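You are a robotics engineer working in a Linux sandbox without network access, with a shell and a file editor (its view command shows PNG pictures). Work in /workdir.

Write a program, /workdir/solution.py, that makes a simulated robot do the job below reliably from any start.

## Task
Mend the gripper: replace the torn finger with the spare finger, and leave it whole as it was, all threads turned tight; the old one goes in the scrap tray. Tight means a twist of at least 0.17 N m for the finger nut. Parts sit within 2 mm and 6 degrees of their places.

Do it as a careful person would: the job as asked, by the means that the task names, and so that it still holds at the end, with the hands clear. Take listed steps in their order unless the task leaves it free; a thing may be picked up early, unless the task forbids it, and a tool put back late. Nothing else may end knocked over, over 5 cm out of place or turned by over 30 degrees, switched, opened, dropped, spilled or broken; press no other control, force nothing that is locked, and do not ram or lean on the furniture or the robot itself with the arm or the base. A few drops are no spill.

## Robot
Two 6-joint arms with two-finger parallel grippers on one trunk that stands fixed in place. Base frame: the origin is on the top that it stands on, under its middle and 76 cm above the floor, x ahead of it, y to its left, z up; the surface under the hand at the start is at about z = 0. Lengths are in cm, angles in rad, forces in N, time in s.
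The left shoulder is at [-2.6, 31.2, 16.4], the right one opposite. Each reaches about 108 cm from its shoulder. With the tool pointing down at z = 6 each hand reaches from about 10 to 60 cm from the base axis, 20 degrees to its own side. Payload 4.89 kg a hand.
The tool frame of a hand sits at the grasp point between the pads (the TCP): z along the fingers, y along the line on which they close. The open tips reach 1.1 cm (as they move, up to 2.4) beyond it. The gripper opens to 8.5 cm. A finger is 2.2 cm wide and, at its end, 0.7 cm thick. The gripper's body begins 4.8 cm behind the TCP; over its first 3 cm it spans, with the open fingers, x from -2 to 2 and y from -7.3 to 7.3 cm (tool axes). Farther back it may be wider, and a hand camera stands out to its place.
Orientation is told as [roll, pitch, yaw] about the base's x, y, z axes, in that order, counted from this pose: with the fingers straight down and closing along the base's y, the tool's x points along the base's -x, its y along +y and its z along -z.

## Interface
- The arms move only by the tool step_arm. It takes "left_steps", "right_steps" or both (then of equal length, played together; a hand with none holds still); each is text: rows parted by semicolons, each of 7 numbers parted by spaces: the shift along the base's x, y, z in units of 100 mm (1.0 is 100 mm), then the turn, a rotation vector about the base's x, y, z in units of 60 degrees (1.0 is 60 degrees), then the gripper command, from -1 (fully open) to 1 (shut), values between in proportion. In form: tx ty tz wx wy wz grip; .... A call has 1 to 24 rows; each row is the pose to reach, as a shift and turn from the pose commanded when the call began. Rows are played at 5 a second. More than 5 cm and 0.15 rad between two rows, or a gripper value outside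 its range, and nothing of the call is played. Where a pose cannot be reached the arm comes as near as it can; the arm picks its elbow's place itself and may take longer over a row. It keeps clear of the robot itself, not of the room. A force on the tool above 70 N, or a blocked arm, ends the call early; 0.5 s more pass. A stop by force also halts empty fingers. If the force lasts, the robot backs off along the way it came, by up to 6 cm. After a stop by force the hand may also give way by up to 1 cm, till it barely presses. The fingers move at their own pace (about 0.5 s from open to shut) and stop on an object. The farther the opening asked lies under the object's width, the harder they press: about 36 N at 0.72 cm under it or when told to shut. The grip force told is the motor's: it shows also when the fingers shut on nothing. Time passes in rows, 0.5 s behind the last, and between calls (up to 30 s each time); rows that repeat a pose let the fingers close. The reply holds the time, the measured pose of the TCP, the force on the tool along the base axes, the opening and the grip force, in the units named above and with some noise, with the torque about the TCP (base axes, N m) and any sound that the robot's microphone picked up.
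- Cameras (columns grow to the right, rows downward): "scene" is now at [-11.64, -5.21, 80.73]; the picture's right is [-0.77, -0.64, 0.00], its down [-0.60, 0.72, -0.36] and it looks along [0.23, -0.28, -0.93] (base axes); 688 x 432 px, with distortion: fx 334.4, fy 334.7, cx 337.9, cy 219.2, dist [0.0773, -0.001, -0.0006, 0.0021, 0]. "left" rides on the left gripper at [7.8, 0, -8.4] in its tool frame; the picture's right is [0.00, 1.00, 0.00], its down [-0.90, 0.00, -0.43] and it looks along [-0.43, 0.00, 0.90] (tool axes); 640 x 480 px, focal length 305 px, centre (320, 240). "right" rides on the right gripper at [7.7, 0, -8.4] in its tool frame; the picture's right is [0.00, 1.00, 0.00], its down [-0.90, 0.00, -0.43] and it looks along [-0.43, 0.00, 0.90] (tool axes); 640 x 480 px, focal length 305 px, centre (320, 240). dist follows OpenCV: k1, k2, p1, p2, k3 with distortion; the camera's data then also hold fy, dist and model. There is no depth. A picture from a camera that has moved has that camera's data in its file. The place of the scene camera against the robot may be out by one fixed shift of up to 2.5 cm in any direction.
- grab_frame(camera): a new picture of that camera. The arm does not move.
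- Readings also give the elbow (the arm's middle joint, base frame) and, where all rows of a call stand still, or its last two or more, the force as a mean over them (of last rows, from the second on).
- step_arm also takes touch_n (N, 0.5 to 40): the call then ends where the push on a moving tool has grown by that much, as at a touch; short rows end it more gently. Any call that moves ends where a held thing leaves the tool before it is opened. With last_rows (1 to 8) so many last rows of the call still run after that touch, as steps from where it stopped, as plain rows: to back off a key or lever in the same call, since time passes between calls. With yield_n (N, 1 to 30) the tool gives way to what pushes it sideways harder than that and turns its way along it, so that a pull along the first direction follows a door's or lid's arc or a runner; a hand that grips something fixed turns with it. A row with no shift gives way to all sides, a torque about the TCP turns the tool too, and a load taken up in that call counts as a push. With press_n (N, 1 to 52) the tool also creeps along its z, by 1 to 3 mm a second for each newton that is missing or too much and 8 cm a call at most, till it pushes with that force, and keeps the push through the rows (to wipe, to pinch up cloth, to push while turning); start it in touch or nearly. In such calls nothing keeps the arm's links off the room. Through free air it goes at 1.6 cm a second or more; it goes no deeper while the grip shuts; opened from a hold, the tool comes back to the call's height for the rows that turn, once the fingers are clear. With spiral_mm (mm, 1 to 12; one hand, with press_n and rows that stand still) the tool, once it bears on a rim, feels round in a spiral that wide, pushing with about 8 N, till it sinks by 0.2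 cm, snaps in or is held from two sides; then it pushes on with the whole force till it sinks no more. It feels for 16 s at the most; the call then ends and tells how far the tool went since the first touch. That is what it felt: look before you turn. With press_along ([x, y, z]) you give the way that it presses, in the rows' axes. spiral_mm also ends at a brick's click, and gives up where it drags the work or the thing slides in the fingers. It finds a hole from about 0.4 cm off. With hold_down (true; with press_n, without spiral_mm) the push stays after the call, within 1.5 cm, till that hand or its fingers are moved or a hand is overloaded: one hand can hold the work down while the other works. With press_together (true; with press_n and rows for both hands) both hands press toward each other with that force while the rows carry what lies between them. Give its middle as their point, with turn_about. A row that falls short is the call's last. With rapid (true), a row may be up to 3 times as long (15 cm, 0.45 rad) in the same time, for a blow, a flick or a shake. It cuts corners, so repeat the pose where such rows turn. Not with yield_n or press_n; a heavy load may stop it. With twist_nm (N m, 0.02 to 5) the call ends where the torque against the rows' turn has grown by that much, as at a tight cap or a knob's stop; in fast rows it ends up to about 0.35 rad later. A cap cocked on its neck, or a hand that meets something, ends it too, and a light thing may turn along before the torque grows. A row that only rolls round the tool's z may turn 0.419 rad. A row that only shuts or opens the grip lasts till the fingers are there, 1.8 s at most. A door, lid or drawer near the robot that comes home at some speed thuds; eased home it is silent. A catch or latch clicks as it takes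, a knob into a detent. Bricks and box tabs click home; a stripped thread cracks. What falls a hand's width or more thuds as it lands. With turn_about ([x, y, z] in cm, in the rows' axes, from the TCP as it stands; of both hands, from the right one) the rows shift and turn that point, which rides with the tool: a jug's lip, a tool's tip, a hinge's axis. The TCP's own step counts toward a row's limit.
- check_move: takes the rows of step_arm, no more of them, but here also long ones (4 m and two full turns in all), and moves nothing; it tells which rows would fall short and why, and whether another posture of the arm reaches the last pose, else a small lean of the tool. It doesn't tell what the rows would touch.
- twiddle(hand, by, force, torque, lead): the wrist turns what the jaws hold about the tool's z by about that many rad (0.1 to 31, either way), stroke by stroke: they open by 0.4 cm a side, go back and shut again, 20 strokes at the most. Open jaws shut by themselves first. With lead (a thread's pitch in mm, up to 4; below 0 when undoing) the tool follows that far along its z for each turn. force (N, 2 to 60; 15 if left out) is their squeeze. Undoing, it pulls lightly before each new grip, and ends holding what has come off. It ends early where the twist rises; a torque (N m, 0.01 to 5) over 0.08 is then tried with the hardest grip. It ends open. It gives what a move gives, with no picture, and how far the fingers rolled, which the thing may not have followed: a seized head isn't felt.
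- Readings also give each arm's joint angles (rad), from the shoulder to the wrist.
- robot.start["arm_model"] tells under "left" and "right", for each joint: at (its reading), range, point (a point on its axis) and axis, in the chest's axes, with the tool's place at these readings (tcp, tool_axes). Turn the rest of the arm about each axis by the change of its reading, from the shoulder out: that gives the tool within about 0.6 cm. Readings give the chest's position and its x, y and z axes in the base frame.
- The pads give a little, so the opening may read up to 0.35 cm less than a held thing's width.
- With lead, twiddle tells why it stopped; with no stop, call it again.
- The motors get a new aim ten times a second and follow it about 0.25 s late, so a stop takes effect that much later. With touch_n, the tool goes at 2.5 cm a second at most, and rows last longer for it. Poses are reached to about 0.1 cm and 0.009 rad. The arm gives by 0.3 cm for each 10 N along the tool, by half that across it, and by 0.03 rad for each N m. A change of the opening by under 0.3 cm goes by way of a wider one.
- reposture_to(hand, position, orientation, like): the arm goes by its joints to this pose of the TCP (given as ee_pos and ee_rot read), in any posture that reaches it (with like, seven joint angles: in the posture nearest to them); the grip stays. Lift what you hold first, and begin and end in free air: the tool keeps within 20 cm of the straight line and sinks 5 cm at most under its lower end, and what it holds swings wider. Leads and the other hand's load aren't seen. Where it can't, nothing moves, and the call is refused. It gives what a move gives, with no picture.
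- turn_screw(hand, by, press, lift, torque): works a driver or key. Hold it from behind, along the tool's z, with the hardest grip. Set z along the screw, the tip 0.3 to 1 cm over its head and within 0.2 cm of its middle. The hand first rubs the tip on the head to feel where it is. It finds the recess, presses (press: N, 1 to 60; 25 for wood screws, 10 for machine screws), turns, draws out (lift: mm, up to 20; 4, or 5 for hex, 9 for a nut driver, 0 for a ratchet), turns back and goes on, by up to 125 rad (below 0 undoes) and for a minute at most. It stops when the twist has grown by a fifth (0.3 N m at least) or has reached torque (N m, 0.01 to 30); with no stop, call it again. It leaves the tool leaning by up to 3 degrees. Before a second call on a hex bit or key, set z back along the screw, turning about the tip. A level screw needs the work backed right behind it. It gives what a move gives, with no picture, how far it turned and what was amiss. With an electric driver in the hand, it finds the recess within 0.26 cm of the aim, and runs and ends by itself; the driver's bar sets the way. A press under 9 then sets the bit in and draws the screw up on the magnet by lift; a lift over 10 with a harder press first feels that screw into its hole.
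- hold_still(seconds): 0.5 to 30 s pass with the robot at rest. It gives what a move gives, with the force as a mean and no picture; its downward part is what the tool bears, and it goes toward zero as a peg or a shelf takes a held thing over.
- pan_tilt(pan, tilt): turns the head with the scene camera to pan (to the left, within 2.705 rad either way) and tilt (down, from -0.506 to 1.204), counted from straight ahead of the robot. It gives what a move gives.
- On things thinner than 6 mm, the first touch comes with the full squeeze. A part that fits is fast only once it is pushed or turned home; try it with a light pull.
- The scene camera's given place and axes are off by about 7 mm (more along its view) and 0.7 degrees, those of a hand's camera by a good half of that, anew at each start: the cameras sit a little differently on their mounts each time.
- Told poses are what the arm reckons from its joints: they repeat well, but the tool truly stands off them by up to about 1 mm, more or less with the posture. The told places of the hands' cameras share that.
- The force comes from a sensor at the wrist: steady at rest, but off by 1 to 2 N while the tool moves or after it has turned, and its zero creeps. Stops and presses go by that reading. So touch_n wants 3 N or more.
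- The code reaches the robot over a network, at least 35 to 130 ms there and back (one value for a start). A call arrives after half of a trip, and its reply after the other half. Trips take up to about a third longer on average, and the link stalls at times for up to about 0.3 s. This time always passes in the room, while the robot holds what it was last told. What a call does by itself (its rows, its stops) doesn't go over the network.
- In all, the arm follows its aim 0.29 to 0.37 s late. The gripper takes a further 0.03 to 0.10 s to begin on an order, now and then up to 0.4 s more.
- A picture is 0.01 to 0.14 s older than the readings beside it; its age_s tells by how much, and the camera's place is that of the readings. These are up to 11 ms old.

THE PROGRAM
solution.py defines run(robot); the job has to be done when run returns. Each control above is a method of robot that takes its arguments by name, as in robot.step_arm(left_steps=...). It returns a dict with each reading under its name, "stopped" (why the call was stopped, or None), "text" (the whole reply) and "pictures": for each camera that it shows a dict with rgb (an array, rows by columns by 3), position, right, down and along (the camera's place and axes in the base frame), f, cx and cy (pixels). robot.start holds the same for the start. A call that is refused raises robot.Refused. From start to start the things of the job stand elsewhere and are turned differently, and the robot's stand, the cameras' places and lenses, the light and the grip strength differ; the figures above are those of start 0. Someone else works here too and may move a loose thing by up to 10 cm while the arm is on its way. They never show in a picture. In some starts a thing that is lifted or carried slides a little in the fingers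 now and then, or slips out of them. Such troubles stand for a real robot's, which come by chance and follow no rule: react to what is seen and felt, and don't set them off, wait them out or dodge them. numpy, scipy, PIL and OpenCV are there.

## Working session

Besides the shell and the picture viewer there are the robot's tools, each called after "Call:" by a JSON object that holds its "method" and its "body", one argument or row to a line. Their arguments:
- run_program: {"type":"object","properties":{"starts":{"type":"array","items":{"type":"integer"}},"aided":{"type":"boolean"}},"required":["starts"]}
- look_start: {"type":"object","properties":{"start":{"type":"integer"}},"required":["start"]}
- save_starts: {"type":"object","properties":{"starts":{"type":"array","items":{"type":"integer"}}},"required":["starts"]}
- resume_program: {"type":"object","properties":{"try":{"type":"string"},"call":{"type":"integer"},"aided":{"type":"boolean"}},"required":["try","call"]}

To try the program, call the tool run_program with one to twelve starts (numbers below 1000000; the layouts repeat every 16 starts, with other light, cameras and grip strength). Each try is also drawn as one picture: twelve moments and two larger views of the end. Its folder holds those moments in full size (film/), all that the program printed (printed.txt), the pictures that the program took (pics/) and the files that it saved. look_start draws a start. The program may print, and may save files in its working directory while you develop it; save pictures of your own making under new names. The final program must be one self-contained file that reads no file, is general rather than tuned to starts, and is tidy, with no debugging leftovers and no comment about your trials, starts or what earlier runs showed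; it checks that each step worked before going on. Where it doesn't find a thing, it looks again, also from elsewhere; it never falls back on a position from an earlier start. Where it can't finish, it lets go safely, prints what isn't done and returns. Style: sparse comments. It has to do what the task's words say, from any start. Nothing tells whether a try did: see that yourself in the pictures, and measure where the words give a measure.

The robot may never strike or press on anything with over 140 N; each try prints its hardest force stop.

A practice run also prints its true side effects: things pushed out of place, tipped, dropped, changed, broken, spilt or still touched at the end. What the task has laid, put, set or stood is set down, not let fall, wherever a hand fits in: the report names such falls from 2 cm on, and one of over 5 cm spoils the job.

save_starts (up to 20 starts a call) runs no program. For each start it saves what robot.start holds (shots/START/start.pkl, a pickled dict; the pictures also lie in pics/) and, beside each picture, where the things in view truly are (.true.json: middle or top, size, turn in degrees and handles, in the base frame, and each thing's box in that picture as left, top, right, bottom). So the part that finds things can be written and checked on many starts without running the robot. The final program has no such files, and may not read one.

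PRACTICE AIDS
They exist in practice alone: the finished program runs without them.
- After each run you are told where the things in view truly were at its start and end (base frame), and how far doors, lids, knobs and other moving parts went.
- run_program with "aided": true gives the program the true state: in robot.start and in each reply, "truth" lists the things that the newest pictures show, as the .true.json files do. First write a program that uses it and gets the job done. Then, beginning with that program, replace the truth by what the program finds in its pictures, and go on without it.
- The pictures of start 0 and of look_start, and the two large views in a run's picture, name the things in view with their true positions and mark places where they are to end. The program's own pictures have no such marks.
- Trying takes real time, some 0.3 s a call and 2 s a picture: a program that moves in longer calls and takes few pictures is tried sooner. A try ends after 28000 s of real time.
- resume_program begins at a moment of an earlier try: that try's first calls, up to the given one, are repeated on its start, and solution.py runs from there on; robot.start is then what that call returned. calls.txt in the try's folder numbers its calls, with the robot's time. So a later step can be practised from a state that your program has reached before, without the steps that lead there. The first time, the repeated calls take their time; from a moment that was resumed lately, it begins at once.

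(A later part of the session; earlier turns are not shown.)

```bash
cd /workdir; sed -n 286,310p dev/p3_job.py; echo ------; cat dev/tail.py; echo ------; cat dev/extra_curve.py; echo -----; cat dev/extra_other.py; cat dev/build.sh
```

```text
        self.merit, seen = spot_in_hand(view, shape, self.in_hand, False)
        self.bias = inv(seen) @ self.in_hand

    def check_load(self):
        """See where the load is in the jaws. Returns whether it has moved since it was last seen."""
        expected = self.in_hand @ inv(self.bias)
        merit, seen = spot_in_hand(self.look(self.load), self.load, expected, True)
        if seen is not expected and merit > 0.65 * self.merit:
            self.in_hand = seen @ self.bias
        moved = seen is not expected or merit < 0.45 * self.merit
        self.slid |= moved
        return moved

    def has_room(self, shape, tool, width):
        """Whether the jaws can come down on a part, or leave it, with the tool at a pose."""
        ways = ((0, width), (0, width + 2 * PLAY), (2, width + 2 * PLAY), (5, width + 2 * PLAY))
        return (self.hand.winding(tool) < 3.0
                and all(distance > 1 or angle > 0.3 for distance, angle in (apart(tool, T) for T in self.failed_grips))
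                and all(self.clearance(shifted(tool, up * EZ), gap, shape) > 0.45 for up, gap in ways)
                and self.over_bare_bench(tool) and self.hand.can_be_at(tool))

    def over_bare_bench(self, tool):
        X = apply(tool, WRIST.skin)
        return self.bench.bare_under(X[X[:, 2] < 4]).all()

------


# ================================================================ practice only
import sys, time, pickle, traceback, base64
np.set_printoptions(precision=3, suppress=True, linewidth=200)
_N = [0]; _SEEN = set()
def _d(T): return f"{T[:3,3]} yaw {np.degrees(np.arctan2(T[1,0],T[0,0])):.1f} lean {np.degrees(lean(T)):.1f}"
def _h(H): return f"{H[:3,3]} pitch {np.degrees(np.arctan2(H[0,2],-H[2,2])):.1f}"
class _Robot:
    def __init__(s, r): s.r, s.start, s.Refused = r, r.start, r.Refused
    def __getattr__(s, name):
        def call(**k):
            r = getattr(s.r, name)(**k); _N[0] += 1
            if name == 'grab_frame':
                t = [t for t in r.get('truth', []) if t['name'] in ('finger nut', 'torn finger', 'spare finger', 'scrap tray')]
                t = [f"{x['name'].split()[x['name'][0]=='f']} {x['centre']} {x.get('yaw')} {x.get('tilt')}" for x in t]
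                print(f"[{_N[0]}] pic", '; '.join(x for x in t if x not in _SEEN)); _SEEN.update(t)
            elif name == 'check_move':
                if 'every row' not in r['text']: print(f"[{_N[0]}] check:", r['text'][27:170].replace('\n', ' '))
            else:
                side = 'right' if 'right_steps' in k else 'left'
                extra = {a: b for a, b in k.items() if not a.endswith('steps')}
                print(f"[{_N[0]}] {r['time']} {name[:4]} {side[0]} {r[side+'_ee_pos']} {r[side+'_ee_rot']} gap {r[side+'_finger_gap']} F {r.get(side+'_mean force', r[side+'_wrist_force'])} M {r[side+'_moment']}", *extra.values(), (r['stopped'] or '').replace('the force on the tool changed by as much as was asked', 'TOUCH').split(';')[0], r.get('sound', ''))
            return r
        return call
def _trace(owner, name, show=None):
    f = getattr(owner, name) if owner else globals()[name]
    def g(*a, **k):
        t = time.process_time()
        if show is None: print(f"== {name}", *[x.name for x in a if isinstance(x, Shape)])
        try: r = f(*a, **k)
        except Failure as e:
            print(f"!! {name}: {type(e).__name__} {e}"); raise
        if show: print(f"   {name} ({time.process_time()-t:.1f}s):", show(r, *a))
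        return r
    setattr(owner, name, g) if owner else globals().__setitem__(name, g)
_STEPS = ('remove_nut', 'scrap_torn_finger', 'fit_spare', 'screw_nut_on')
def _state(job, again):
    names = {NUT: 'NUT', TRAY: 'TRAY', SPARE: 'SPARE', TORN: 'TORN', None: None}
    d = {k: v for k, v in vars(job).items() if k not in ('hand', 'other', 'body', 'bench', 'places', 'load')}
    d.update(places={names[s]: T for s, T in job.places.items()}, load=names[job.load], bare=np.packbits(job.bench.bare), hand={k: getattr(job.hand, k) for k in ('opening', 'holding', 'aim', 'samples')}, n=_N[0], again=again)
    pickle.dump(d, open(f'state_{_N[0]}.pkl', 'wb')); print('   state', _N[0], 'again', again)
for _n in _STEPS:
    def _w(f):
        def g(job, again): _state(job, again); return f(job, again)
        return g
    setattr(Job, _n, _w(getattr(Job, _n)))
for _n in _STEPS + ('fetch', 'find', 'grip', 'set_down', 'travel', 'pick_up', 'hover', 'recover', 'nudge', 'unscrew', 'start_thread'):
    _trace(Job, _n, False if _n == 'travel' else None)
_trace(Job, 'survey', lambda r, j: f"seat {_d(j.seat)} offset {j.offset[:3,3]} {rotvec(j.offset[:3,:3])}")
_trace(Job, 'check_load', lambda r, j: f"{r} in hand {_h(j.in_hand)} -> {_d(j.hand.tool @ j.in_hand)}")
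_trace(Job, 'line_up', lambda r, j, T: f"miss {(j.hand.tool @ j.in_hand - T)[:3,3]} aim {(j.hand.aim @ j.in_hand - T)[:3,3]}")
_trace(None, 'spot_in_hand', lambda r, v, s, g, e: f"{_h(r[1])} merit {r[0]:.2f} guess {_h(g)}")
_trace(Job, 'spot_on_stud', lambda r, j, s: r if r is None else _d(r))
_trace(Job, 'scrapped', lambda r, j: r)
_list = lambda r, s: f"{s.name} " + ' | '.join(f"{q:.2f} {apply(T, s.middle)} {np.degrees(np.arctan2(T[1,0],T[0,0])):.0f} {np.degrees(lean(T)):.0f}" for q, T in r[:3])
_trace(None, 'spot_part', lambda r, v, s, *a: _list(r, s))
_trace(None, 'spot_tray', lambda r, v: _list(r, TRAY))
_refit = refit
def refit(view, shape, *a):
    r = _refit(view, shape, *a)
    if sys._getframe(1).f_code.co_name != '<genexpr>' and sys._getframe(1).f_locals.get('self').__class__ is Job: print('   refit', _list([r], shape))
    return r
_fit = fit
def fit(views, things, *a, **k):
    r = _fit(views, things, *a, **k)
    if sys._getframe(1).f_locals.get('self').__class__ is Job: print('   fit', things[0][0].name, [_d(T) for T in r[0]], f"{r[1]:.2f}")
    return r
RESUME = None
#RESUME_HERE
if RESUME:
    def _survey(job):
        d = pickle.loads(base64.b64decode(RESUME)); G = globals()
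        _N[0] = d.pop('n'); vars(job.hand).update(d.pop('hand')); bare = d.pop('bare'); again = d.pop('again'); done = 4 - len(d.pop('todo'))
        d['places'] = {G[k]: T for k, T in d['places'].items()}; d['load'] = G.get(d['load'])
        vars(job).update(d); sound = job.sound
        job.body = [(gripper_body(np.linalg.norm(sound[:2, 3] - job.centre[:2])), pose(job.centre, sound[:3, :3])), (SPARE.solid, sound), (NUT.solid, shifted(sound, Finger.FOOT * EZ))]
        job.bench = Bench(job.centre); job.bench.bare = np.unpackbits(bare)[:len(job.bench.bare)].astype(bool)
    Job.survey = _survey
    _d0 = pickle.loads(base64.b64decode(RESUME)); _done = 4 - len(_d0['todo'])
    for _n in _STEPS[:_done]: setattr(Job, _n, lambda job, again: None)
    setattr(Job, _STEPS[_done], (lambda f: lambda job, again: f(job, again + _d0['again']))(getattr(Job, _STEPS[_done])))
#EXTRA_HERE
_run = run
def run(robot):
    out, sys.stdout = sys.stdout, open('log.txt', 'w', buffering=1)
    try: _run(_Robot(robot))
    except Exception: traceback.print_exc(file=sys.stdout)
    finally: sys.stdout.close(); sys.stdout = out
    lines = open('log.txt').read().splitlines(); last = None
    for l in lines:
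        if l.startswith('##'): print(l[:200])
        if 'check_load' in l and 'True' in l: print(l[:100])
        if l.startswith('!!') and not l.startswith('!! travel') and l.split(': ', 1)[1] != last or l.startswith(('Stopped', 'Traceback')):
            print(l[:120]); last = l.split(': ', 1)[-1]
        elif l.startswith('[') and ' step ' in l: last = None
------
def _work2(job):
    job.todo = ['a']*4; job.survey(); hand = job.hand
    tool = square_grip(NUT, shifted(job.sound, Finger.FOOT * EZ)); hand.opening = HEAD_WIDTH + 2 * PLAY
    job.travel(shifted(tool, 4.2 * EZ)); hand.go(tool, step=0.5, touch_n=5)
    for sign in [1] * 8 + [-1] * 5:
        hand.set_opening(0); out = []
        for k in range(6):
            T = hand.aim @ pose(R=turn(sign * 0.03 * EZ))
            r = hand.robot.step_arm(**hand.rows([T])); hand.note(r, T); out.append(f"{r['left_moment'][2]:.2f}")
        gap = hand.gap; g = r['left_grasp_force']
        hand.opening = HEAD_WIDTH + 2 * PLAY; r = hand.robot.step_arm(**hand.rows([hand.aim] * 4)); hand.note(r, hand.aim)
        tr = [x['yaw'] for x in hand.robot.grab_frame(camera='left')['truth'] if x['name'] == 'finger nut' and x['centre'][1] > job.centre[1]]
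        print('##', sign, *out, 'zero', r['left_moment'][2], gap, g, tr)
    hand.lift(6)
Job.work = _work2
-----
_work = Job.work
def _work2(job):
    _work(job); hand = job.hand
    tool = square_grip(NUT, shifted(job.sound, Finger.FOOT * EZ)); hand.opening = HEAD_WIDTH + 2 * PLAY
    job.travel(shifted(tool, 4.2 * EZ)); hand.go(tool, step=0.5, touch_n=5); hand.set_opening(0); a = hand.tool
    r = hand.roll(0.3, 0.013, twist_nm=0.2); print('## other nut', r, hand.gap, apart(a, hand.tool))
    hand.set_opening(HEAD_WIDTH + 2 * PLAY); hand.lift(8)
Job.work = _work2
#!/bin/bash
# [EXTRA=file] build.sh final | debug [state.pkl]
S=$([ -n "$2" ] && realpath "$2"); X=$([ -n "$EXTRA" ] && realpath "$EXTRA"); cd /workdir/dev
cat p1_vision.py p2_arm.py p3_job.py > lib.py
cp lib.py ../solution.py
if [ "$1" != final ]; then
  if [ -n "$2" ]; then sed "s|^#RESUME_HERE|RESUME = '$(base64 -w0 "$S")'|" tail.py; else cat tail.py; fi | sed "/^#EXTRA_HERE/r ${X:-/dev/null}" >> ../solution.py
fi
python3 -c "import ast;ast.parse(open('/workdir/solution.py').read())" && wc -l ../solution.py
```

```bash
cd /workdir; sed -n 1,330p dev/p1_vision.py
```

```text
"""Replace the torn finger of a bench-mounted gripper with the spare one.

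Lengths are in cm. Poses are 4x4 matrices in the base frame unless named otherwise.
"""
from contextlib import suppress
from functools import cached_property, lru_cache
from itertools import chain, combinations, islice, product

import cv2
import numpy as np
from scipy.ndimage import distance_transform_edt, label, map_coordinates
from scipy.spatial.transform import Rotation

EX, EY, EZ = np.eye(3)
TOOL_DOWN = np.diag([-1.0, 1.0, -1.0])
METAL, HOLE, CREASE, ORANGE, BLUE, RED, RUBBER = range(7)
UPRIGHT, BRINK = 0, -1


class Failure(Exception):
    pass


class Blocked(Failure):
    pass


class Missed(Blocked):
    pass


class Slipped(Failure):
    pass


# ---------------------------------------------------------------- geometry

def unit(v):
    v = np.asarray(v, float)
    return v / (np.linalg.norm(v, axis=-1, keepdims=True) + 1e-12)


def turn(w):
    return Rotation.from_rotvec(w).as_matrix()


def rotvec(R):
    return Rotation.from_matrix(R).as_rotvec()


def swing(a, b):
    """Shortest rotation that takes the direction a to b."""
    axis = np.cross(a, b)
    return turn(unit(axis) * np.arctan2(np.linalg.norm(axis), a @ b))


def pose(p=(0, 0, 0), R=np.eye(3)):
    T = np.eye(4)
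    T[:3, :3], T[:3, 3] = R, p
    return T


def inv(T):
    return pose(-T[:3, :3].T @ T[:3, 3], T[:3, :3].T)


def apply(T, X):
    return np.asarray(X, float) @ T[:3, :3].T + T[:3, 3]


def shifted(T, d):
    return pose(T[:3, 3] + d, T[:3, :3])


def turned(T, R, about):
    return pose(about + R @ (T[:3, 3] - about), R @ T[:3, :3])


def lean(T):
    """Angle between the z axis of a pose and straight up."""
    return np.arccos(np.clip(T[2, 2], -1, 1))


def first_item(pair):
    return pair[0]


def ramp(x, low, high):
    return np.clip((x - low) / (high - low), 0, 1)


class Boxes:
    def __init__(self, *corners):
        c = np.array(corners, float).reshape(-1, 2, 3)
        self.lo, self.hi = c.min(1), c.max(1)

    def hide(self, eye, X, grow=0.0):
        d = (X - eye)[:, None]
        d = np.where(np.abs(d) < 1e-9, 1e-9, d)
        a, b = (self.lo - grow - eye) / d, (self.hi + grow - eye) / d
        near, far = np.minimum(a, b).max(2), np.maximum(a, b).min(2)
        return ((near < far) & (near < 1) & (far > 0)).any(1)

    def distance(self, X):
        q = np.maximum(self.lo - X[:, None], X[:, None] - self.hi)
        return (np.linalg.norm(np.maximum(q, 0), axis=2) + np.minimum(q.max(2), 0)).min(1)

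    @cached_property
    def skin(self):
        points = []
        for lo, hi in zip(self.lo, self.hi):
            step = 0.7 if (hi - lo).max() < 5 else 1.4
            axes = [np.linspace(a, b, int((b - a) / step) + 2) for a, b in zip(lo, hi)]
            X = np.array(list(product(*axes)))
            points.append(X[((X == lo) | (X == hi)).any(1)])
        return np.vstack(points)


class Pegs:
    """Upright cylinders on the z axis, each given as radius, bottom, top."""

    def __init__(self, *pegs):
        self.r, self.z0, self.z1 = np.array(pegs, float).T

    def hide(self, eye, X, grow=0.0):
        d = X - eye
        a, b = (d[:, :2] ** 2).sum(1)[:, None] + 1e-12, (d[:, :2] @ eye[:2])[:, None]
        root = np.sqrt(np.maximum(b * b - a * (eye[:2] @ eye[:2] - (self.r + grow) ** 2), 0))
        dz = np.where(np.abs(d[:, 2:]) < 1e-9, 1e-9, d[:, 2:])
        u, v = (self.z0 - grow - eye[2]) / dz, (self.z1 + grow - eye[2]) / dz
        near = np.maximum((-b - root) / a, np.minimum(u, v))
        far = np.minimum((-b + root) / a, np.maximum(u, v))
        return ((near < far) & (near < 1) & (far > 0)).any(1)

    def distance(self, X):
        q = np.stack([np.hypot(X[:, :1], X[:, 1:2]) - self.r,
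                      np.maximum(self.z0 - X[:, 2:], X[:, 2:] - self.z1)], 2)
        return (np.linalg.norm(np.maximum(q, 0), axis=2) + np.minimum(q.max(2), 0)).min(1)

    @cached_property
    def skin(self):
        return np.array([(r * np.cos(a), r * np.sin(a), z) for r, z0, z1 in zip(self.r, self.z0, self.z1)
                         for z in (z0, z1) for a in np.arange(24) * np.pi / 12])


# ---------------------------------------------------------------- shapes
# An edge sample is a row: point, the normals of the two faces that meet there, their two colours.
# A face sample is a row: point, normal, colour.

def edge_line(a, b, n1, n2, colours, count):
    s = (np.arange(count)[:, None] + 1) / (count + 1)
    return np.hstack([np.array(a) * (1 - s) + np.array(b) * s, np.tile(np.r_[n1, n2, colours], (count, 1))])


def edge_ring(x, radius, z, up, colour, count):
    a = np.arange(count) * 2 * np.pi / count
    out = np.c_[np.cos(a), np.sin(a), 0 * a]
    return np.hstack([radius * out + [x, 0, z], np.tile(up * EZ, (count, 1)),
                      -out if colour == HOLE else out, np.full((count, 2), colour)])


def face_grid(xs, ys, zs, normal, colour):
    return np.array([np.r_[p, normal, colour] for p in product(xs, ys, zs)])


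def tool_tip(gap):
    return np.sqrt(5.75 ** 2 - (gap / 2 - 0.57) ** 2) - 3.3


@lru_cache(None)
def jaws(gap):
    """The robot's own fingers in the tool frame."""
    h, tip = gap / 2, tool_tip(gap)
    boxes = []
    for s in (1, -1):
        boxes += [((-1.1, s * h, tip - 3.75), (1.1, s * (h + 0.75), tip)),
                  ((-0.9, s * (h + 0.7), tip - 3.75), (0.9, s * (h + 1.5), tip - 1.0))]
        for k in range(4):
            z0, z1 = np.interp([k, k + 1], [0, 4], [tip - 3.7, -7.8])
            inner = np.interp(k + 1, [1, 4], [h + 0.1, 0.7])
            outer = np.interp(k + 1, [0, 1.6, 4], [h + 2.0, h + 3.4, 7.0])
            boxes.append(((-1.9, s * inner, z0), (1.9, s * outer, z1)))
    return Boxes(*boxes, ((-2, -4, -7.8), (2, 4, -4.8)))


WRIST = Boxes(((-3.8, -4.2, -26), (3.8, 4.2, -7.8)), ((3.8, -2.6, -12.5), (10.2, 2.6, -7.2)))


class Shape:
    """up_ways are the directions that can point up at rest; let go with `brink` up, it falls onto another side."""
    solid, brink = None, None
    up_ways = (EZ,)
    yaws = 48

    @cached_property
    def middle(self):
        return (self.solid.skin.min(0) + self.solid.skin.max(0)) / 2

    def resting(self, way, yaw, xy):
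        """Pose on the bench, one of its ways up, with its middle over xy."""
        up = self.brink if way == BRINK else self.up_ways[way]
        R = turn(yaw * EZ) @ (swing(up, EZ) if up[2] > -0.999 else TOOL_DOWN)
        return pose(np.r_[xy - (R @ self.middle)[:2], -(self.solid.skin @ R[2]).min()], R)

    def edges(self, eye):
        return self.fixed_edges


class Finger(Shape):
    """Origin under the stud hole, x toward the toe of the foot, z up the blade."""
    TOE, PIN, BACK, HEEL, FRONT = 0.9, -2.2, -3.7, -4.7, -5.04
    HALF, FOOT, PAD, TOP = 0.9, 0.8, 2.0, 4.85
    colour = ORANGE
    solid = Boxes(((TOE, -HALF, 0), (HEEL, HALF, FOOT)), ((BACK, -HALF, 0), (HEEL, HALF, TOP)),
                  ((BACK, -HALF, PAD), (FRONT, HALF, TOP)))
    up_ways = (EZ, EY, -EY, unit((1, 0, 0.16)), unit((-4.05, 0, -4.6)))
    brink = unit((-0.7, 0, 0.7))
    # Grips: point, closing axis, width.
    grips = (((-4.3, 0, 3.7), EY, 1.8), ((-4.36, 0, 3.7), EX, 1.33), ((-2.6, 0, 0.4), EY, 1.8),
             ((-1.4, 0, 0.4), EZ, 0.8))

    def __init__(self, name, worn):
        self.name, self.worn = name, worn
        toe, back, heel, front = self.TOE, self.BACK, self.HEEL, self.FRONT
        w, foot, pad, top = self.HALF, self.FOOT, self.PAD, self.TOP
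        metal, cap, rubber = (METAL, METAL), (ORANGE, METAL), (ORANGE, ORANGE)
        E = [edge_line((toe, -w, foot), (toe, w, foot), EZ, EX, metal, 9),
             edge_line((toe, -w, 0), (toe, w, 0), -EZ, EX, metal, 4),
             edge_line((heel, -w, 0), (heel, w, 0), -EZ, -EX, metal, 4),
             edge_line((back, -w, foot), (back, w, foot), EZ, EX, (CREASE, CREASE), 9),
             edge_line((back - 0.01, -w, top - 0.06), (back - 0.01, w, top - 0.06), EZ, EX, cap, 18),
             edge_line((front, -w, top), (front, w, top), EZ, -EX, rubber, 5),
             edge_line((front, -w, pad), (front, w, pad), -EX, -EZ, rubber, 6)]
        F = [face_grid((-4.7, -4.35, -4), (-0.5, 0, 0.5), [top], EZ, ORANGE),
             face_grid([front], (-0.5, 0, 0.5), (2.5, 3.4, 4.3), -EX, ORANGE)]
        for s in (1, -1):
            y, side = s * w, s * EY
            E += [edge_line((toe, y, foot), (back, y, foot), EZ, side, metal, 12),
                  edge_line((toe, y, 0), (heel, y, 0), -EZ, side, metal, 12),
                  edge_line((back, y, foot), (back, y, top), EX, side, metal, 9),
                  edge_line((heel, y, 0), (heel, y, pad), -EX, side, metal, 4),
                  edge_line((toe, y, 0), (toe, y, foot), EX, side, metal, 2),
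                  edge_line((back, y, top), (front, y, top), EZ, side, cap, 5),
                  edge_line((front, y, pad), (front, y, top), -EX, side, rubber, 8)]
            F.append(face_grid([(front + heel) / 2], [y], (2.5, 3.1, 3.7, 4.3), side, ORANGE))
        for x, r in ((0, 0.375), (self.PIN, 0.31)):
            E += [edge_ring(x, r, foot, 1, HOLE, 12), edge_ring(x, r, 0, -1, HOLE, 12)]
        self.fixed_edges, self.faces = np.vstack(E), np.vstack(F)


class Nut(Shape):
    """Origin in the middle of the shank's end, z toward the knurled head."""
    HEAD, SHANK, NECK, TOP = 1.145, 0.69, 2.2, 3.2
    name, colour, worn, yaws = "nut", BLUE, False, 24
    solid = Pegs((HEAD, NECK, TOP), (SHANK, 0, NECK))
    up_ways = (EZ, unit((1, 0, 0.205)), -EZ)
    brink = unit((1, 0, -0.2))
    grips = tuple(((0, 0, z), turn(a * EZ) @ EY, width) for z, width in ((2.7, 2.29), (0.9, 1.38))
                  for a in np.arange(8) * np.pi / 8) + (((0, 0, TOP / 2), EZ, TOP),)

    def __init__(self):
        self.fixed_edges = np.vstack([edge_ring(0, self.HEAD, self.TOP, 1, BLUE, 48),
                                      edge_ring(0, self.HEAD, self.NECK, -1, BLUE, 32),
                                      edge_ring(0, self.SHANK, 0.05, -1, BLUE, 32)])
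        F = [face_grid((-0.6, 0, 0.6), (-0.6, 0, 0.6), [self.TOP], EZ, BLUE)]
        for n in (EX, EY, -EX, -EY):
            F += [np.r_[r * n + z * EZ, n, BLUE] for r, z in ((self.HEAD, 2.7), (self.SHANK, 0.5), (self.SHANK, 1.4))]
            F.append(np.r_[0.9 * n + self.NECK * EZ, -EZ, BLUE])
        self.faces = np.vstack(F)

    def edges(self, eye):
        E = [self.fixed_edges]
        for (r, z0, z1), s in product(((self.HEAD, self.NECK, self.TOP), (self.SHANK, 0, self.NECK)), (1, -1)):
            a = np.arctan2(eye[1], eye[0]) + s * np.arccos(r / max(np.hypot(eye[0], eye[1]), r))
            out, fore = np.array([np.cos(a), np.sin(a), 0]), s * np.array([np.sin(a), -np.cos(a), 0])
            E.append(edge_line(r * out + z0 * EZ, r * out + z1 * EZ, unit(out + fore), unit(out - fore), (BLUE, BLUE), 5))
        return np.vstack(E)


class Tray(Shape):
    FLOOR, RIM = 0.4, 2.8
    name, colour, worn = "scrap tray", RED, False
    solid = Boxes(((-6, -5, 0), (6, 5, FLOOR)), ((5.5, -5, 0), (6, 5, RIM)), ((-5.5, -5, 0), (-6, 5, RIM)),
                  ((-6, 4.5, 0), (6, 5, RIM)), ((-6, -4.5, 0), (6, -5, RIM)))
    fixed_edges = np.vstack([edge_line(c - along, c + along, EZ, unit(c * (1, 1, 0)), (RED, RED), 14)
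                             for c, along in ((np.array([6.05, 0, RIM]), 4.3 * EY), (np.array([-6.05, 0, RIM]), 4.3 * EY),
                                              (np.array([0, 5.05, RIM]), 5.3 * EX), (np.array([0, -5.05, RIM]), 5.3 * EX))])
    faces = face_grid((-4, -2, 0, 2, 4), (-3, -1, 1, 3), [FLOOR], EZ, RED)


NUT, TRAY = Nut(), Tray()
SPARE, TORN = Finger("spare finger", False), Finger("torn finger", True)
STUD = 0.8      # how far the stud stands above a finger's foot
ENGAGE = 0.6    # how far the nut travels on its thread
SEAT = 6.6      # height of the carriages that the fingers stand on
MAST = Pegs((5.5, 0, 80)), np.eye(4)


def gripper_body(half_span):
    """The gripper under repair without its fingers: origin on the bench under its middle, x along its stroke."""
    return Boxes(((-6.3, -4.1, 0), (6.3, 4.1, 0.7)), ((-half_span - 1.1, -2.4, 0), (half_span + 1.1, 2.4, SEAT - 0.8)),
                 ((-half_span - 1.1, -1.2, 0), (half_span + 1.1, 1.2, SEAT - 0.02)))


# ---------------------------------------------------------------- vision

class View:
    """A picture with the told pose of its camera and what stands in the way."""

    def __init__(self, picture, screens=()):
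        self.rgb = np.asarray(picture["rgb"], np.float32)[..., :3]
        axes = np.array([picture["right"], picture["down"], picture["along"]], float).T
        self.told = pose(picture["position"], Rotation.from_matrix(axes).as_matrix())
        self.f = np.array([picture["f"], picture.get("fy", picture["f"])], float)
        self.centre = np.array([picture["cx"], picture["cy"]], float)
        self.k1 = picture["dist"][0] if "dist" in picture else 0.0
        self.screens = list(screens)
        self.offset, self.tool = np.eye(4), None

    @property
    def camera(self):
        return self.told @ self.offset

    def project(self, X):
        c = apply(inv(self.camera), X)
        xy = c[..., :2] / np.maximum(c[..., 2:], 0.1)
        return self.centre + self.f * xy * (1 + self.k1 * (xy ** 2).sum(-1, keepdims=True))

    def on_plane(self, uv, z):
        xy = (np.asarray(uv) - self.centre) / self.f
```

```bash
cd /workdir; sed -n 330,645p dev/p1_vision.py
```

```text
        xy = (np.asarray(uv) - self.centre) / self.f
        ray = self.camera[:3, :3] @ np.r_[xy / (1 + self.k1 * (xy @ xy)), 1]
        return self.camera[:3, 3] + ray * (z - self.camera[2, 3]) / min(ray[2], -0.05)

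    def shows(self, X, grow=-0.03):
        uv = self.project(X)
        seen = ((uv > 5) & (uv < np.array(self.rgb.shape[1::-1]) - 6)).all(1)
        for solid, T in self.screens:
            seen &= ~solid.hide(apply(inv(T), self.camera[:3, 3]), apply(inv(T), X), grow)
        return seen

    @cached_property
    def maps(self):
        """Log brightness, and per colour how surely a pixel has it."""
        r, g, b = np.moveaxis(cv2.GaussianBlur(self.rgb, (0, 0), 0.8), 2, 0)
        glare = ramp(np.maximum(r, b), 232, 252)    # a clipped channel makes a colour look paler
        warm, hue = (r - b) / (r + 20) + 0.12 * glare, (g - b) / np.maximum(r - b, 1)
        return {METAL: np.log((r + g + b) / 3 + 12),
                ORANGE: ramp(warm, 0.38, 0.5) * ramp(hue, 0.1, 0.2) * ramp(hue - 0.12 * glare, 0.75, 0.62),
                RUBBER: ramp(warm, 0.26, 0.34),
                BLUE: ramp((b - np.maximum(r, g)) / (b + 20) + 0.05 * glare, 0.18, 0.27),
                RED: ramp((r - np.maximum(g, b)) / (r + 20), 0.26, 0.38) * ramp(hue, 0.27, 0.17)}

    def read(self, colour, uv):
        image = self.maps[colour]
        ij = np.clip(np.rint(uv).astype(int), 0, np.array(image.shape[::-1]) - 1)
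        return image[ij[..., 1], ij[..., 0]]

    def blobs(self, mask, z, small, large):
        """Centres of the patches in a mask whose area at height z lies between two bounds."""
        _, _, stats, centres = cv2.connectedComponentsWithStats(mask.astype(np.uint8))
        found = []
        for stat, uv in zip(stats[1:], centres[1:]):
            if stat[4] >= 8:
                depth = apply(inv(self.camera), self.on_plane(uv, z))[2]
                if small < stat[4] * (depth / self.f[0]) ** 2 < large:
                    found.append(uv)
        return found


class Bench:
    """Which cells of the bench round a point were bare when last seen."""
    CELL, COUNT = 0.5, 121

    def __init__(self, centre):
        axis = (np.arange(self.COUNT) - self.COUNT // 2) * self.CELL
        self.cells = np.array([(centre[0] + x, centre[1] + y, 0) for x, y in product(axis, axis)])
        self.near = np.linalg.norm(self.cells[:, :2] - centre[:2], axis=1) < 10
        self.bare = np.zeros(len(self.cells), bool)

    def note(self, view):
        shade = np.log(cv2.GaussianBlur(view.rgb, (0, 0), 1.5) + 25)
        slope = np.hypot(cv2.Sobel(shade, -1, 1, 0), cv2.Sobel(shade, -1, 0, 1)).max(2) / 8
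        seen = view.shows(self.cells, 0.7) & (unit(view.camera[:3, 3] - self.cells)[:, 2] > 0.65)
        if seen.sum() < 200:
            return
        j, i = np.rint(view.project(self.cells[seen])).astype(int).T
        tint = shade - np.median(shade[i, j], 0)
        busy = np.uint8((slope > 0.035) | (np.ptp(tint, axis=2) > 0.35) | (np.abs(tint.mean(2)) > 0.9))
        _, patch, stats, _ = cv2.connectedComponentsWithStats(busy)
        busy = cv2.dilate(busy * (stats[patch, 4] > 80), np.ones((5, 5), np.uint8))
        self.bare[seen] = busy[i, j] == 0

    def room(self):
        """For each cell, the distance to the nearest one that is not known to be bare."""
        areas = label(self.bare.reshape(self.COUNT, -1))[0]
        top = np.isin(areas, areas.ravel()[self.near & self.bare])
        return distance_transform_edt(np.pad(top, 1))[1:-1, 1:-1].ravel() * self.CELL

    def bare_under(self, X):
        i, j = np.clip(np.rint((X - self.cells[0])[:, :2] / self.CELL).astype(int), 0, self.COUNT - 1).T
        return self.bare[i * self.COUNT + j]


class Outline:
    """The edges of a shape that a view should show, with the colour on their inner side."""

    def __init__(self, view, shape, T):
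        eye = apply(inv(T), view.camera[:3, 3])
        E = shape.edges(eye)
        sight = unit(eye - E[:, :3])
        f1, f2 = (E[:, 3:6] * sight).sum(1), (E[:, 6:9] * sight).sum(1)
        up1, up2 = E[:, 3:6] @ T[2, :3], E[:, 6:9] @ T[2, :3]
        both, hole = np.minimum(f1, f2) > 0.03, E[:, 9] == HOLE
        first = np.where(both, (E[:, 9] != E[:, 10]) | (up1 > up2), f1 > f2) | hole
        colour = np.where(first, E[:, 9], E[:, 10]).astype(int)
        keep = np.where(first, f1, f2) > np.where(hole, 0.5, 0.06)
        keep &= ~(both & (E[:, 9] == E[:, 10]) & (colour >= ORANGE))
        keep &= (both | (colour != CREASE)) & ~shape.solid.hide(eye, E[:, :3], -0.07)
        if shape.colour != ORANGE:
            keep &= ~shape.solid.hide(eye, E[:, :3] - 20 * sight, -0.04)
        keep[keep] = view.shows(apply(T, E[keep, :3]))
        E, first = E[keep], first[keep, None]
        self.points, self.colour = E[:, :3], colour[keep]
        # Steel shines only where it faces up.
        self.bright = (self.colour == METAL) & (np.where(first[:, 0], up1[keep], up2[keep]) > 0.6)
        self.sure = self.bright | (self.colour != METAL)
        self.uv = view.project(apply(T, self.points))
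        along = unit(view.project(apply(T, self.points + 0.01 * np.cross(E[:, 3:6], E[:, 6:9]))) - self.uv)
        face, other = np.where(first, E[:, 3:6], E[:, 6:9]), np.where(first, E[:, 6:9], E[:, 3:6])
        away = view.project(apply(T, self.points + 0.01 * (other - face * (face * other).sum(1, keepdims=True)))) - self.uv
        self.normal = along[:, ::-1] * (1, -1)
        self.normal *= np.where((self.normal * away).sum(1, keepdims=True) < 0, -1, 1)

    def match(self, view, reach):
        """Offsets in pixels to the nearest strong edges, and which of them were found."""
        s = np.arange(-reach - 1.5, reach + 1.6, 0.5)
        n = self.normal[:, None, None]
        Q = self.uv[:, None, None] + s[:, None, None] * n + np.array([[-1], [0], [1]]) * n[..., ::-1] * (1, -1)
        C = np.stack([map_coordinates(view.rgb[..., c], [Q[..., 1], Q[..., 0]], order=1, mode="nearest").mean(2)
                      for c in range(3)], 2)
        drop, s = C[:, :-4] - C[:, 4:], s[2:-2]
        raw, weight = np.abs(drop.mean(2)), np.tile(np.exp(-0.5 * (s / reach) ** 2), (len(drop), 1))
        for colour, mix in ((ORANGE, (1, 0, -1)), (BLUE, (-1, 0, 1)), (RED, (1, -1, 0))):
            rows = self.colour == colour
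            if rows.any():
                raw[rows] = drop[rows] @ mix
                weight[rows] *= 0.1 + view.read(colour, Q[rows, :-4, 1]) * (1 - 0.8 * view.read(colour, Q[rows, 4:, 1] + n[rows, 0]))
        peak = (raw[:, 1:-1] >= raw[:, :-2]) & (raw[:, 1:-1] >= raw[:, 2:])
        i, rows = np.argmax((raw * weight)[:, 1:-1] * peak, 1) + 1, np.arange(len(raw))
        # A hole's chamfer may be bright or dark; its outer edge is the first one met.
        outer = peak & (raw[:, 1:-1] > np.maximum(10, 0.25 * raw.max(1, keepdims=True)))
        i = np.where((self.colour == HOLE) & outer.any(1), outer.argmax(1) + 1, i)
        a, b, c = raw[rows, i - 1], raw[rows, i], raw[rows, i + 1]
        return s[i] + 0.25 * (a - c) / (a - 2 * b + c - 1e-6), peak[rows, i - 1] & (b > 8)


def likeness(view, shape, T, shifts=np.zeros((1, 3))):
    """How well the picture agrees with the shape at T, from 0 to 1, for each of some small shifts."""
    line = Outline(view, shape, T)
    eye, F = apply(inv(T), view.camera[:3, 3]), shape.faces
    F = F[((F[:, 3:6] * unit(eye - F[:, :3])).sum(1) > 0.3) & ~shape.solid.hide(eye, F[:, :3], -0.04)]
    F = F[view.shows(apply(T, F[:, :3]))]
    uv = view.project(apply(T, line.points) + shifts[:, None])
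    inner, outer = uv - 1.8 * line.normal, uv + 1.8 * line.normal

    def contrast(colour, rows):
        return view.read(colour, inner[:, rows]) - view.read(colour, outer[:, rows])

    def mean(values, least):
        return values.sum(1) / max(values.shape[1], least)

    fill = mean(view.read(shape.colour, view.project(apply(T, F[:, :3]) + shifts[:, None])), 4)
    rim = mean(contrast(shape.colour, line.colour == shape.colour), 12 if shape.colour == ORANGE else 24)
    if shape.colour != ORANGE:
        return 0.3 * fill + 0.7 * rim
    steel = mean(np.clip(contrast(METAL, line.bright) / 0.35, -1, 1), 24)
    return 0.1 * fill + 0.15 * rim + 0.75 * steel if shape.worn else 0.25 * fill + 0.25 * rim + 0.5 * steel


def fit(views, things, reaches=(6, 3, 2, 1.5), calibrate=False):
    """Least-squares fit of outlines to edges. Each thing is (shape, pose, spread of 3 shifts and 3 turns).

    Blur makes outlines look wider, so their bloom is fitted too; with calibrate, also the camera's
    offset from its told pose. Returns the poses and the share of edges that agree.
    """
    poses = [T for _, T, _ in things]
    spread = np.concatenate([s for _, _, s in things] + [[0.2, 0.1], [0.5] * 3 + [0.01] * 3 if calibrate else [1e-6] * 6])
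    gone = np.zeros(len(spread))
    gone[-6:] = np.r_[views[0].offset[:3, 3], rotvec(views[0].offset[:3, :3])] * calibrate
    share = 0.0
    for reach in reaches:
        pairs = []
        for view, (k, (shape, _, _)) in product(views, enumerate(things)):
            line = Outline(view, shape, poses[k])
            if len(line.points):
                pairs.append((view, k, line, *line.match(view, reach)))
        counted = sum(line.sure.sum() for _, _, line, _, _ in pairs)
        if not counted:
            return poses, 0.0
        for scale in (max(reach / 2, 0.6), max(reach / 4, 0.5), max(reach / 6, 0.5)):
            A, rhs, agree = np.diag(spread ** -2.0), -gone / spread ** 2, 0
            for view, k, line, off, found in pairs:
                X, n = apply(poses[k], line.points), line.normal
                c = apply(inv(view.camera), X)
                grad = np.c_[n, -(n * c[:, :2]).sum(1) / c[:, 2]] * view.f[0] / c[:, 2:]
                world = grad @ view.camera[:3, :3].T
                J = np.zeros((len(X), len(spread)))
                J[:, 6 * k:6 * k + 6] = np.c_[world, np.cross(X - apply(poses[k], things[k][0].middle), world)]
                J[:, -8:] = np.c_[line.colour == METAL, line.colour >= ORANGE, -grad, -np.cross(c, grad)]
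                miss = off + ((line.uv - view.project(X)) * n).sum(1) - J[:, -8:-6] @ gone[-8:-6]
                w = found * np.where(line.sure, 1, 0.3) / (1 + (miss / scale) ** 2) / (2 * scale) ** 2
                A, rhs = A + J.T @ (J * w[:, None]), rhs + J.T @ (w * miss)
                agree += (line.sure & found & (np.abs(miss) < 1)).sum()
            step = np.linalg.solve(A, rhs)
            gone, share = gone + step, agree / counted
            for k, (shape, _, _) in enumerate(things):
                d = step[6 * k:6 * k + 6]
                poses[k] = shifted(turned(poses[k], turn(d[3:]), apply(poses[k], shape.middle)), d[:3])
            if calibrate:
                offset = views[0].offset @ pose(step[-6:-3], turn(step[-3:]))
                for view in views:
                    view.offset = offset
    return poses, share


FLAT = (2, 2, 0.1, 0.005, 0.005, 0.4)
FREE = (1, 1, 1, 0.3, 0.3, 0.3)
LEVEL = (0.001, 0.001, 0.001)
HINT, SURE = 0.55, 0.68    # likenesses that are worth a closer look, and that count as a find


def spot_tray(view):
    """Poses at which the picture seems to show the tray, best first, each with its likeness."""
    found = []
    for contour in cv2.findContours(np.uint8(view.maps[RED] > 0.5), cv2.RETR_EXTERNAL, cv2.CHAIN_APPROX_SIMPLE)[0]:
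        if cv2.contourArea(contour) > 400:
            rim = np.float32([view.on_plane(uv, TRAY.RIM)[:2] for uv in cv2.convexHull(contour)[:, 0]])
            xy, size, angle = cv2.minAreaRect(rim)
            if 5 < min(size) < 15 and max(size) < 19:
                whole = min(size) > 9.5 and max(size) > 11.5
                for yaw in np.radians([angle, angle + 90]):
                    (T,), share = fit([view], [(TRAY, TRAY.resting(UPRIGHT, yaw, np.array(xy)), FLAT)], (14, 8, 4, 2, 1.5))
                    found.append((0.3 * likeness(view, TRAY, T)[0] + 0.7 * share ** 2 if whole else HINT, T))
    return sorted(found, key=first_item, reverse=True)


def spot_part(view, shape, floor=0.0):
    """Poses on the bench at which the picture seems to show a part, best first, each with its likeness."""
    seeds = [(uv, True) for uv in view.blobs(view.maps[shape.colour] > 0.5, 2.5, 0.2, 14)]
    if shape is not NUT:
        light = view.maps[METAL]
        ground = cv2.medianBlur(np.uint8(light * 40), 71) / 40
        seeds += [(uv, False) for uv in view.blobs((light > ground + 0.3) & (view.maps[ORANGE] < 0.5), 1, 1.5, 22)]
    grid = np.array([(x, y, 0) for x, y in product(np.linspace(-0.6, 0.6, 5), repeat=2)])
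    found = []
    for (uv, coloured), (way, up) in product(seeds, enumerate(shape.up_ways)):
        point = view.on_plane(uv, 2.5)
        if np.linalg.norm(point - view.camera[:3, 3]) > 55 or not view.shows(point[None])[0]:
            continue
        anchor = shape.middle if shape is NUT else np.array([-4.6, 0, 4.2] if coloured else [-1.9, 0, 0.9])
        best = (-1, None)
        for yaw in np.arange(1 if shape is NUT and abs(up[2]) > 0.99 else shape.yaws) * 2 * np.pi / shape.yaws:
            T = shifted(shape.resting(way, yaw, np.zeros(2)), floor * EZ)
            at = apply(T, anchor)
            T = shifted(T, view.on_plane(uv, at[2]) - at)
            scores = likeness(view, shape, T, grid)
            if scores.max() > best[0]:
                best = scores.max(), shifted(T, grid[scores.argmax()])
        if best[0] > 0.3:
            found.append(refit(view, shape, best[1]))
    return sorted(found, key=first_item, reverse=True)


def refit(view, shape, T, spread=FLAT):
    """Fit a part near a guess; returns its likeness and pose."""
    if shape is NUT and abs(T[2, 2]) > 0.99:
        spread = np.r_[spread[:5], 0.001]
    (T,), share = fit([view], [(shape, T, spread)])
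    return 0.6 * likeness(view, shape, T)[0] + 0.4 * share, T


def spot_nut_pair(view):
    """Two upright nuts at one height, as they stand on the gripper; each one's size tells its distance."""
    nuts = []
    mask = (view.maps[BLUE] > 0.5).astype(np.uint8)
    count, labels = cv2.connectedComponents(mask)
    inside = cv2.distanceTransform(mask, cv2.DIST_L2, 5)
    for k in range(1, count):
        depth_map = np.where(labels == k, inside, 0)
        radius = depth_map.max()
        if 5 < radius < 40:
            uv = np.array(np.unravel_index(depth_map.argmax(), mask.shape)[::-1])
            head = apply(view.camera, np.r_[(uv - view.centre) / view.f, 1] * view.f[0] * NUT.HEAD / radius)
            (T,), share = fit([view], [(NUT, pose(head - 2.8 * EZ), (5, 5, 5, 0.002, 0.002, 0.002))], (6, 4, 3, 2, 1.5))
            if share > 0.6 and likeness(view, NUT, T)[0] > 0.6:
                nuts.append(T)
    for a, b in combinations(nuts, 2):
        d = a[:3, 3] - b[:3, 3]
        if abs(d[2]) < 2.5 and 9 < np.hypot(d[0], d[1]) < 16 and a[2, 3] > 3:
            return [a, b]
    return None


def spot_in_hand(view, shape, guess, search):
    """Merit and pose in the tool frame of a held part, which can only slide and pivot between the pads.

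    With search, the guess itself is kept unless another pose fits clearly better.
    """
    told, screens = view.told, view.screens
    view.told, view.screens = inv(view.tool) @ told, [(screens[0][0], np.eye(4))]

    def refine(H, spread=(0.5, 0.03, 0.5, 0.004, 0.2, 0.004), reaches=(4, 3, 2, 1.5, 1.5)):
        (H,), share = fit([view], [(shape, H, spread)], reaches)
        return share + (0.8 if shape is NUT else 0.2) * likeness(view, shape, H)[0], H

    best = refine(guess)
    if search:
        starts = []
        grids = [np.array(list(product(np.arange(-0.9, 1, 0.1), [0], z + np.arange(5) * 0.12))) for z in (-0.8, -0.2, 0.4, 1)]
        for pitch, grid in product(np.radians(np.arange(-42, 43, 3)), grids):
            H = turned(guess, turn(pitch * EY), 0.7 * EZ)
            line = Outline(view, shape, H)
            uv = view.project(apply(H, line.points) + grid[:, None])
            steps = np.abs(view.read(METAL, uv - 1.5 * line.normal) - view.read(METAL, uv + 1.5 * line.normal))
            scores = ramp(steps, 0, 0.25).sum(1) / max(len(line.points), 60) + 0.4 * likeness(view, shape, H, grid)
            starts.append((scores.max(), shifted(H, grid[scores.argmax()])))
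        other = max((refine(H) for _, H in sorted(starts, key=first_item, reverse=True)[:30]), key=first_item)
        best = other if other[0] > best[0] + 0.06 else best
        merit = refine(guess, [1e-4] * 6, (2, 1.5))[0]
        # Depth is seen poorly, so only a shift that shows in the picture counts.
        now, before = (view.project(apply(H, shape.solid.skin)) for H in (best[1], guess))
        if merit > best[0] - 0.15 or np.linalg.norm(now - before, axis=1).mean() < 1.5:
            best = merit, guess
    view.told, view.screens = told, screens
    return best


def rubber_left(view, T):
    """Share of the middle of a finger's cap and pad that is still covered with rubber; None if neither is in sight."""
    eye, across = apply(inv(T), view.camera[:3, 3]), (-0.3, 0, 0.3)
    F = np.vstack([face_grid((-4.6, -4.35, -4.1), across, [Finger.TOP], EZ, RUBBER),
                   face_grid([Finger.FRONT], across, (3.0, 3.5, 4.0), -EX, RUBBER)])
    X = apply(T, F[(F[:, 3:6] * unit(eye - F[:, :3])).sum(1) > 0.3, :3])
    X = X[view.shows(X)]
    return view.read(RUBBER, view.project(X)).mean() if len(X) > 4 else None
```

```bash
cd /workdir; ls runs | tail -20; for d in runs/018* runs/019*; do echo $d; grep '^##' $d/log.txt; done
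```

```text
010_start1
011_start1
012_start1
013_start1
014_start1
015_start0
015_start12
015_start2
015_start4
015_start5
015_start7
016_start12
016_start3
016_start4
016_start5
016_start6
016_start7
017_start3
018_start3
019_start3
runs/018_start3
## 0.08 True 0.014 2.28 [-91.0]
## 0.12 True 0.122 2.28 [-98.0]
## 0.15 True 0.017 2.28 [-98.0]
## 0.18 True 0.037 2.28 [-101.0]
## 0.2 True 0.066 2.28 [-104.0]
## 0.22 True 0.019 2.28 [-105.0]
## 0.22 True 0.015 2.28 [-106.0]
## 0.24 True 0.164 2.28 [-115.0]
## 0.26 True 0.009 2.28 [-115.0]
## 0.26 True 0.012 2.28 [-116.0]
## 0.3 True 0.010 2.28 [-116.0]
## 0.3 True 0.012 2.28 [-117.0]
runs/019_start3
## 1 0.12 0.10 0.12 0.13 0.15 0.18 zero 0.02 2.28 37.5 [-100.0]
## 1 0.19 0.19 0.21 0.22 0.24 0.24 zero 0.02 2.28 38.2 [-110.0]
## 1 0.26 0.27 0.19 0.28 0.34 0.23 zero 0.01 2.28 38.0 [-117.0]
## 1 0.32 0.25 0.22 0.27 0.32 0.38 zero 0.01 2.24 37.5 [-119.0]
## 1 0.34 0.41 0.40 0.45 0.45 0.46 zero 0.0 2.24 37.4 [-126.0]
## 1 0.49 0.45 0.41 0.41 0.39 0.33 zero 0.01 2.28 37.6 [-130.0]
## 1 0.39 0.34 0.34 0.24 0.22 0.29 zero 0.02 2.24 37.9 [-131.0]
## 1 0.35 0.36 0.44 0.43 0.45 0.43 zero 0.03 2.24 37.9 [-133.0]
## -1 -0.24 -0.20 -0.28 -0.30 -0.30 -0.38 zero 0.01 2.24 38.0 [-131.0]
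## -1 -0.43 -0.36 -0.38 -0.30 -0.36 -0.29 zero 0.01 2.24 37.9 [-122.0]
## -1 -0.31 -0.17 -0.25 -0.13 -0.20 -0.09 zero 0.02 2.24 37.9 [-113.0]
## -1 -0.16 -0.19 -0.16 -0.18 -0.12 -0.11 zero 0.03 2.24 38.6 [-103.0]
## -1 -0.09 -0.10 -0.06 -0.11 -0.08 -0.08 zero 0.01 2.24 37.8 [-92.0]
```

```bash
cd /workdir; for s in 4 5 7 12 3 6; do echo "--- $s"; grep -n -A12 'rose' runs/016_start$s/log.txt | grep -E 'twid|step' | head -5 | cut -c1-260; done
```

```text
--- 4
330:[251] 635.3 twid l [13.99, -22.09, 10.8] [0.002, -0.005, -2.138] gap 3.26 F [0.1, -0.1, 0.47] M [0.03, -0.02, -0.02] left 31 15 0.26 1.0 the twist at the wrist rose to the torque asked for 
331-[252] 637.2 step l [13.99, -22.1, 10.81] [0.002, -0.005, -2.138] gap 2.24 F [0.15, 0.06, 1.1] M [-0.08, -0.18, -0.03]  
332-[253] 638.3 step l [13.99, -22.1, 10.81] [0.002, -0.005, -2.147] gap 2.24 F [-0.3, -0.7, -0.5] M [0.08, -0.09, -0.29] 0.22 stopped in row 3 (left hand): the torque grew by the amount asked 
333-[254] 640.2 step l [13.99, -22.1, 10.81] [0.002, -0.005, -2.138] gap 3.87 F [-0.61, -0.52, -0.01] M [0.08, -0.07, 0.01]  
334-[255] 641.7 step l [13.95, -22.05, 14.78] [0.002, -0.007, -2.138] gap 3.87 F [-0.6, 0.2, -0.5] M [-0.03, -0.06, -0.01]  
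--- 5
174:[136] 541.5 twid l [14.02, -17.09, 10.9] [-0.005, -0.002, -2.417] gap 3.39 F [-0.31, 0.3, 0.15] M [-0.07, -0.07, 0.0] left 31 15 0.26 1.0 the twist at the wrist rose to the torque asked for 
175-[137] 543.5 step l [14.02, -17.09, 10.92] [-0.005, -0.002, -2.417] gap 2.25 F [-0.13, 0.14, 1.08] M [-0.17, -0.06, 0.0]  
176-[138] 544.7 step l [14.02, -17.09, 10.92] [-0.005, -0.002, -2.426] gap 2.25 F [0.9, -1.5, 0.1] M [0.08, 0.06, -0.13] 0.22 stopped in row 3 (left hand): the torque grew by the amount asked 
177-[139] 546.7 step l [14.02, -17.09, 10.92] [-0.005, -0.002, -2.416] gap 3.87 F [0.05, 0.1, -0.55] M [0.0, 0.02, -0.02]  
178-[140] 548.3 step l [13.97, -17.07, 14.95] [-0.005, -0.002, -2.416] gap 3.87 F [-0.4, 0.5, -0.8] M [-0.06, -0.05, -0.03]  
--- 7
442:[346] 765.7 twid l [14.01, -17.1, 10.88] [0.003, 0.016, -0.991] gap 3.29 F [-2.63, -1.72, -4.09] M [0.24, -0.41, -0.01] left 31 15 0.26 1.0 the twist at the wrist rose to the torque asked for 
443-[347] 767.6 step l [14.01, -17.11, 10.9] [0.003, 0.016, -0.991] gap 2.23 F [-2.71, -1.85, -3.71] M [0.31, -0.42, -0.01]  
444-[348] 768.7 step l [14.01, -17.11, 10.9] [0.002, 0.016, -1.0] gap 2.23 F [0.1, 0.4, 0.1] M [-0.02, -0.09, -0.16] 0.22 stopped in row 3 (left hand): the torque grew by the amount asked 
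445-[349] 770.6 step l [14.01, -17.11, 10.89] [0.002, 0.016, -0.99] gap 3.89 F [0.23, 0.34, 0.0] M [-0.08, 0.02, -0.01]  
446-[350] 772.2 step l [14.0, -17.07, 14.9] [0.002, 0.016, -0.99] gap 3.89 F [0.1, 0.2, 0.1] M [-0.05, -0.01, -0.01]  
--- 12
168:[128] 503.4 twid l [14.0, -17.11, 10.92] [0.007, -0.017, -2.168] gap 3.4 F [-0.11, -0.52, -0.92] M [0.06, -0.03, 0.0] left 31 15 0.26 1.0 the twist at the wrist rose to the torque asked for 
169-[129] 505.3 step l [14.01, -17.11, 10.94] [0.007, -0.017, -2.168] gap 2.29 F [-0.24, -0.45, -0.45] M [0.05, 0.0, 0.01]  
170-[130] 506.3 step l [14.01, -17.11, 10.94] [0.005, -0.018, -2.173] gap 2.29 F [0.3, 0.1, 0.1] M [-0.01, 0.02, -0.09] 0.22 stopped in row 3 (left hand): the torque grew by the amount asked 
171-[131] 508.2 step l [14.01, -17.11, 10.93] [0.005, -0.018, -2.173] gap 3.89 F [0.02, 0.21, -0.01] M [0.01, -0.04, 0.0]  
172-[132] 509.6 step l [14.0, -17.1, 14.95] [0.007, -0.019, -2.173] gap 3.89 F [-0.1, -0.2, -0.6] M [0.02, -0.01, -0.02]  
--- 3
157:[112] 494.0 twid l [14.04, -17.09, 10.97] [0.003, 0.025, -0.965] gap 3.28 F [0.16, -0.61, -0.28] M [0.04, 0.06, 0.03] left 31 15 0.26 1.0 the twist at the wrist rose to the torque asked for 
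158-[113] 496.3 step l [14.04, -17.09, 10.99] [0.002, 0.025, -0.965] gap 2.24 F [0.13, -0.37, 0.13] M [0.0, 0.34, 0.08]  
159-[114] 497.5 step l [14.04, -17.09, 10.99] [0.002, 0.026, -0.972] gap 2.24 F [1.0, 1.0, 0.2] M [-0.1, 0.03, -0.06] 0.22 stopped in row 3 (left hand): the torque grew by the amount asked 
160-[115] 499.4 step l [14.04, -17.09, 10.98] [0.002, 0.026, -0.97] gap 3.88 F [-0.22, 0.13, -0.17] M [-0.02, -0.05, 0.01]  
161-[116] 501.0 step l [14.03, -17.09, 15.01] [0.002, 0.024, -0.971] gap 3.88 F [-0.4, 0.3, -0.7] M [-0.04, -0.05, 0.0]  
--- 6
159:[121] 506.0 twid l [14.0, -17.11, 10.99] [0.01, -0.002, -2.253] gap 3.44 F [-0.45, 0.77, -0.76] M [-0.12, -0.11, -0.02] left 31 15 0.26 1.0 the twist at the wrist rose to the torque asked for 
160-[122] 507.9 step l [14.0, -17.11, 11.0] [0.01, -0.002, -2.253] gap 2.28 F [-0.57, 0.36, -0.16] M [-0.05, -0.05, 0.01]  
161-[123] 509.0 step l [14.0, -17.11, 11.0] [0.009, -0.002, -2.262] gap 2.28 F [-0.8, -0.4, -0.3] M [0.06, -0.14, -0.19] 0.22 stopped in row 3 (left hand): the torque grew by the amount asked 
162-[124] 510.9 step l [14.0, -17.11, 11.0] [0.009, -0.002, -2.262] gap 3.91 F [-0.74, 0.04, -0.77] M [-0.04, -0.14, -0.01]  
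163-[125] 512.4 step l [13.99, -17.07, 14.98] [0.009, -0.002, -2.262] gap 3.91 F [0.0, -0.8, -1.2] M [0.11, 0.02, -0.03]  
```

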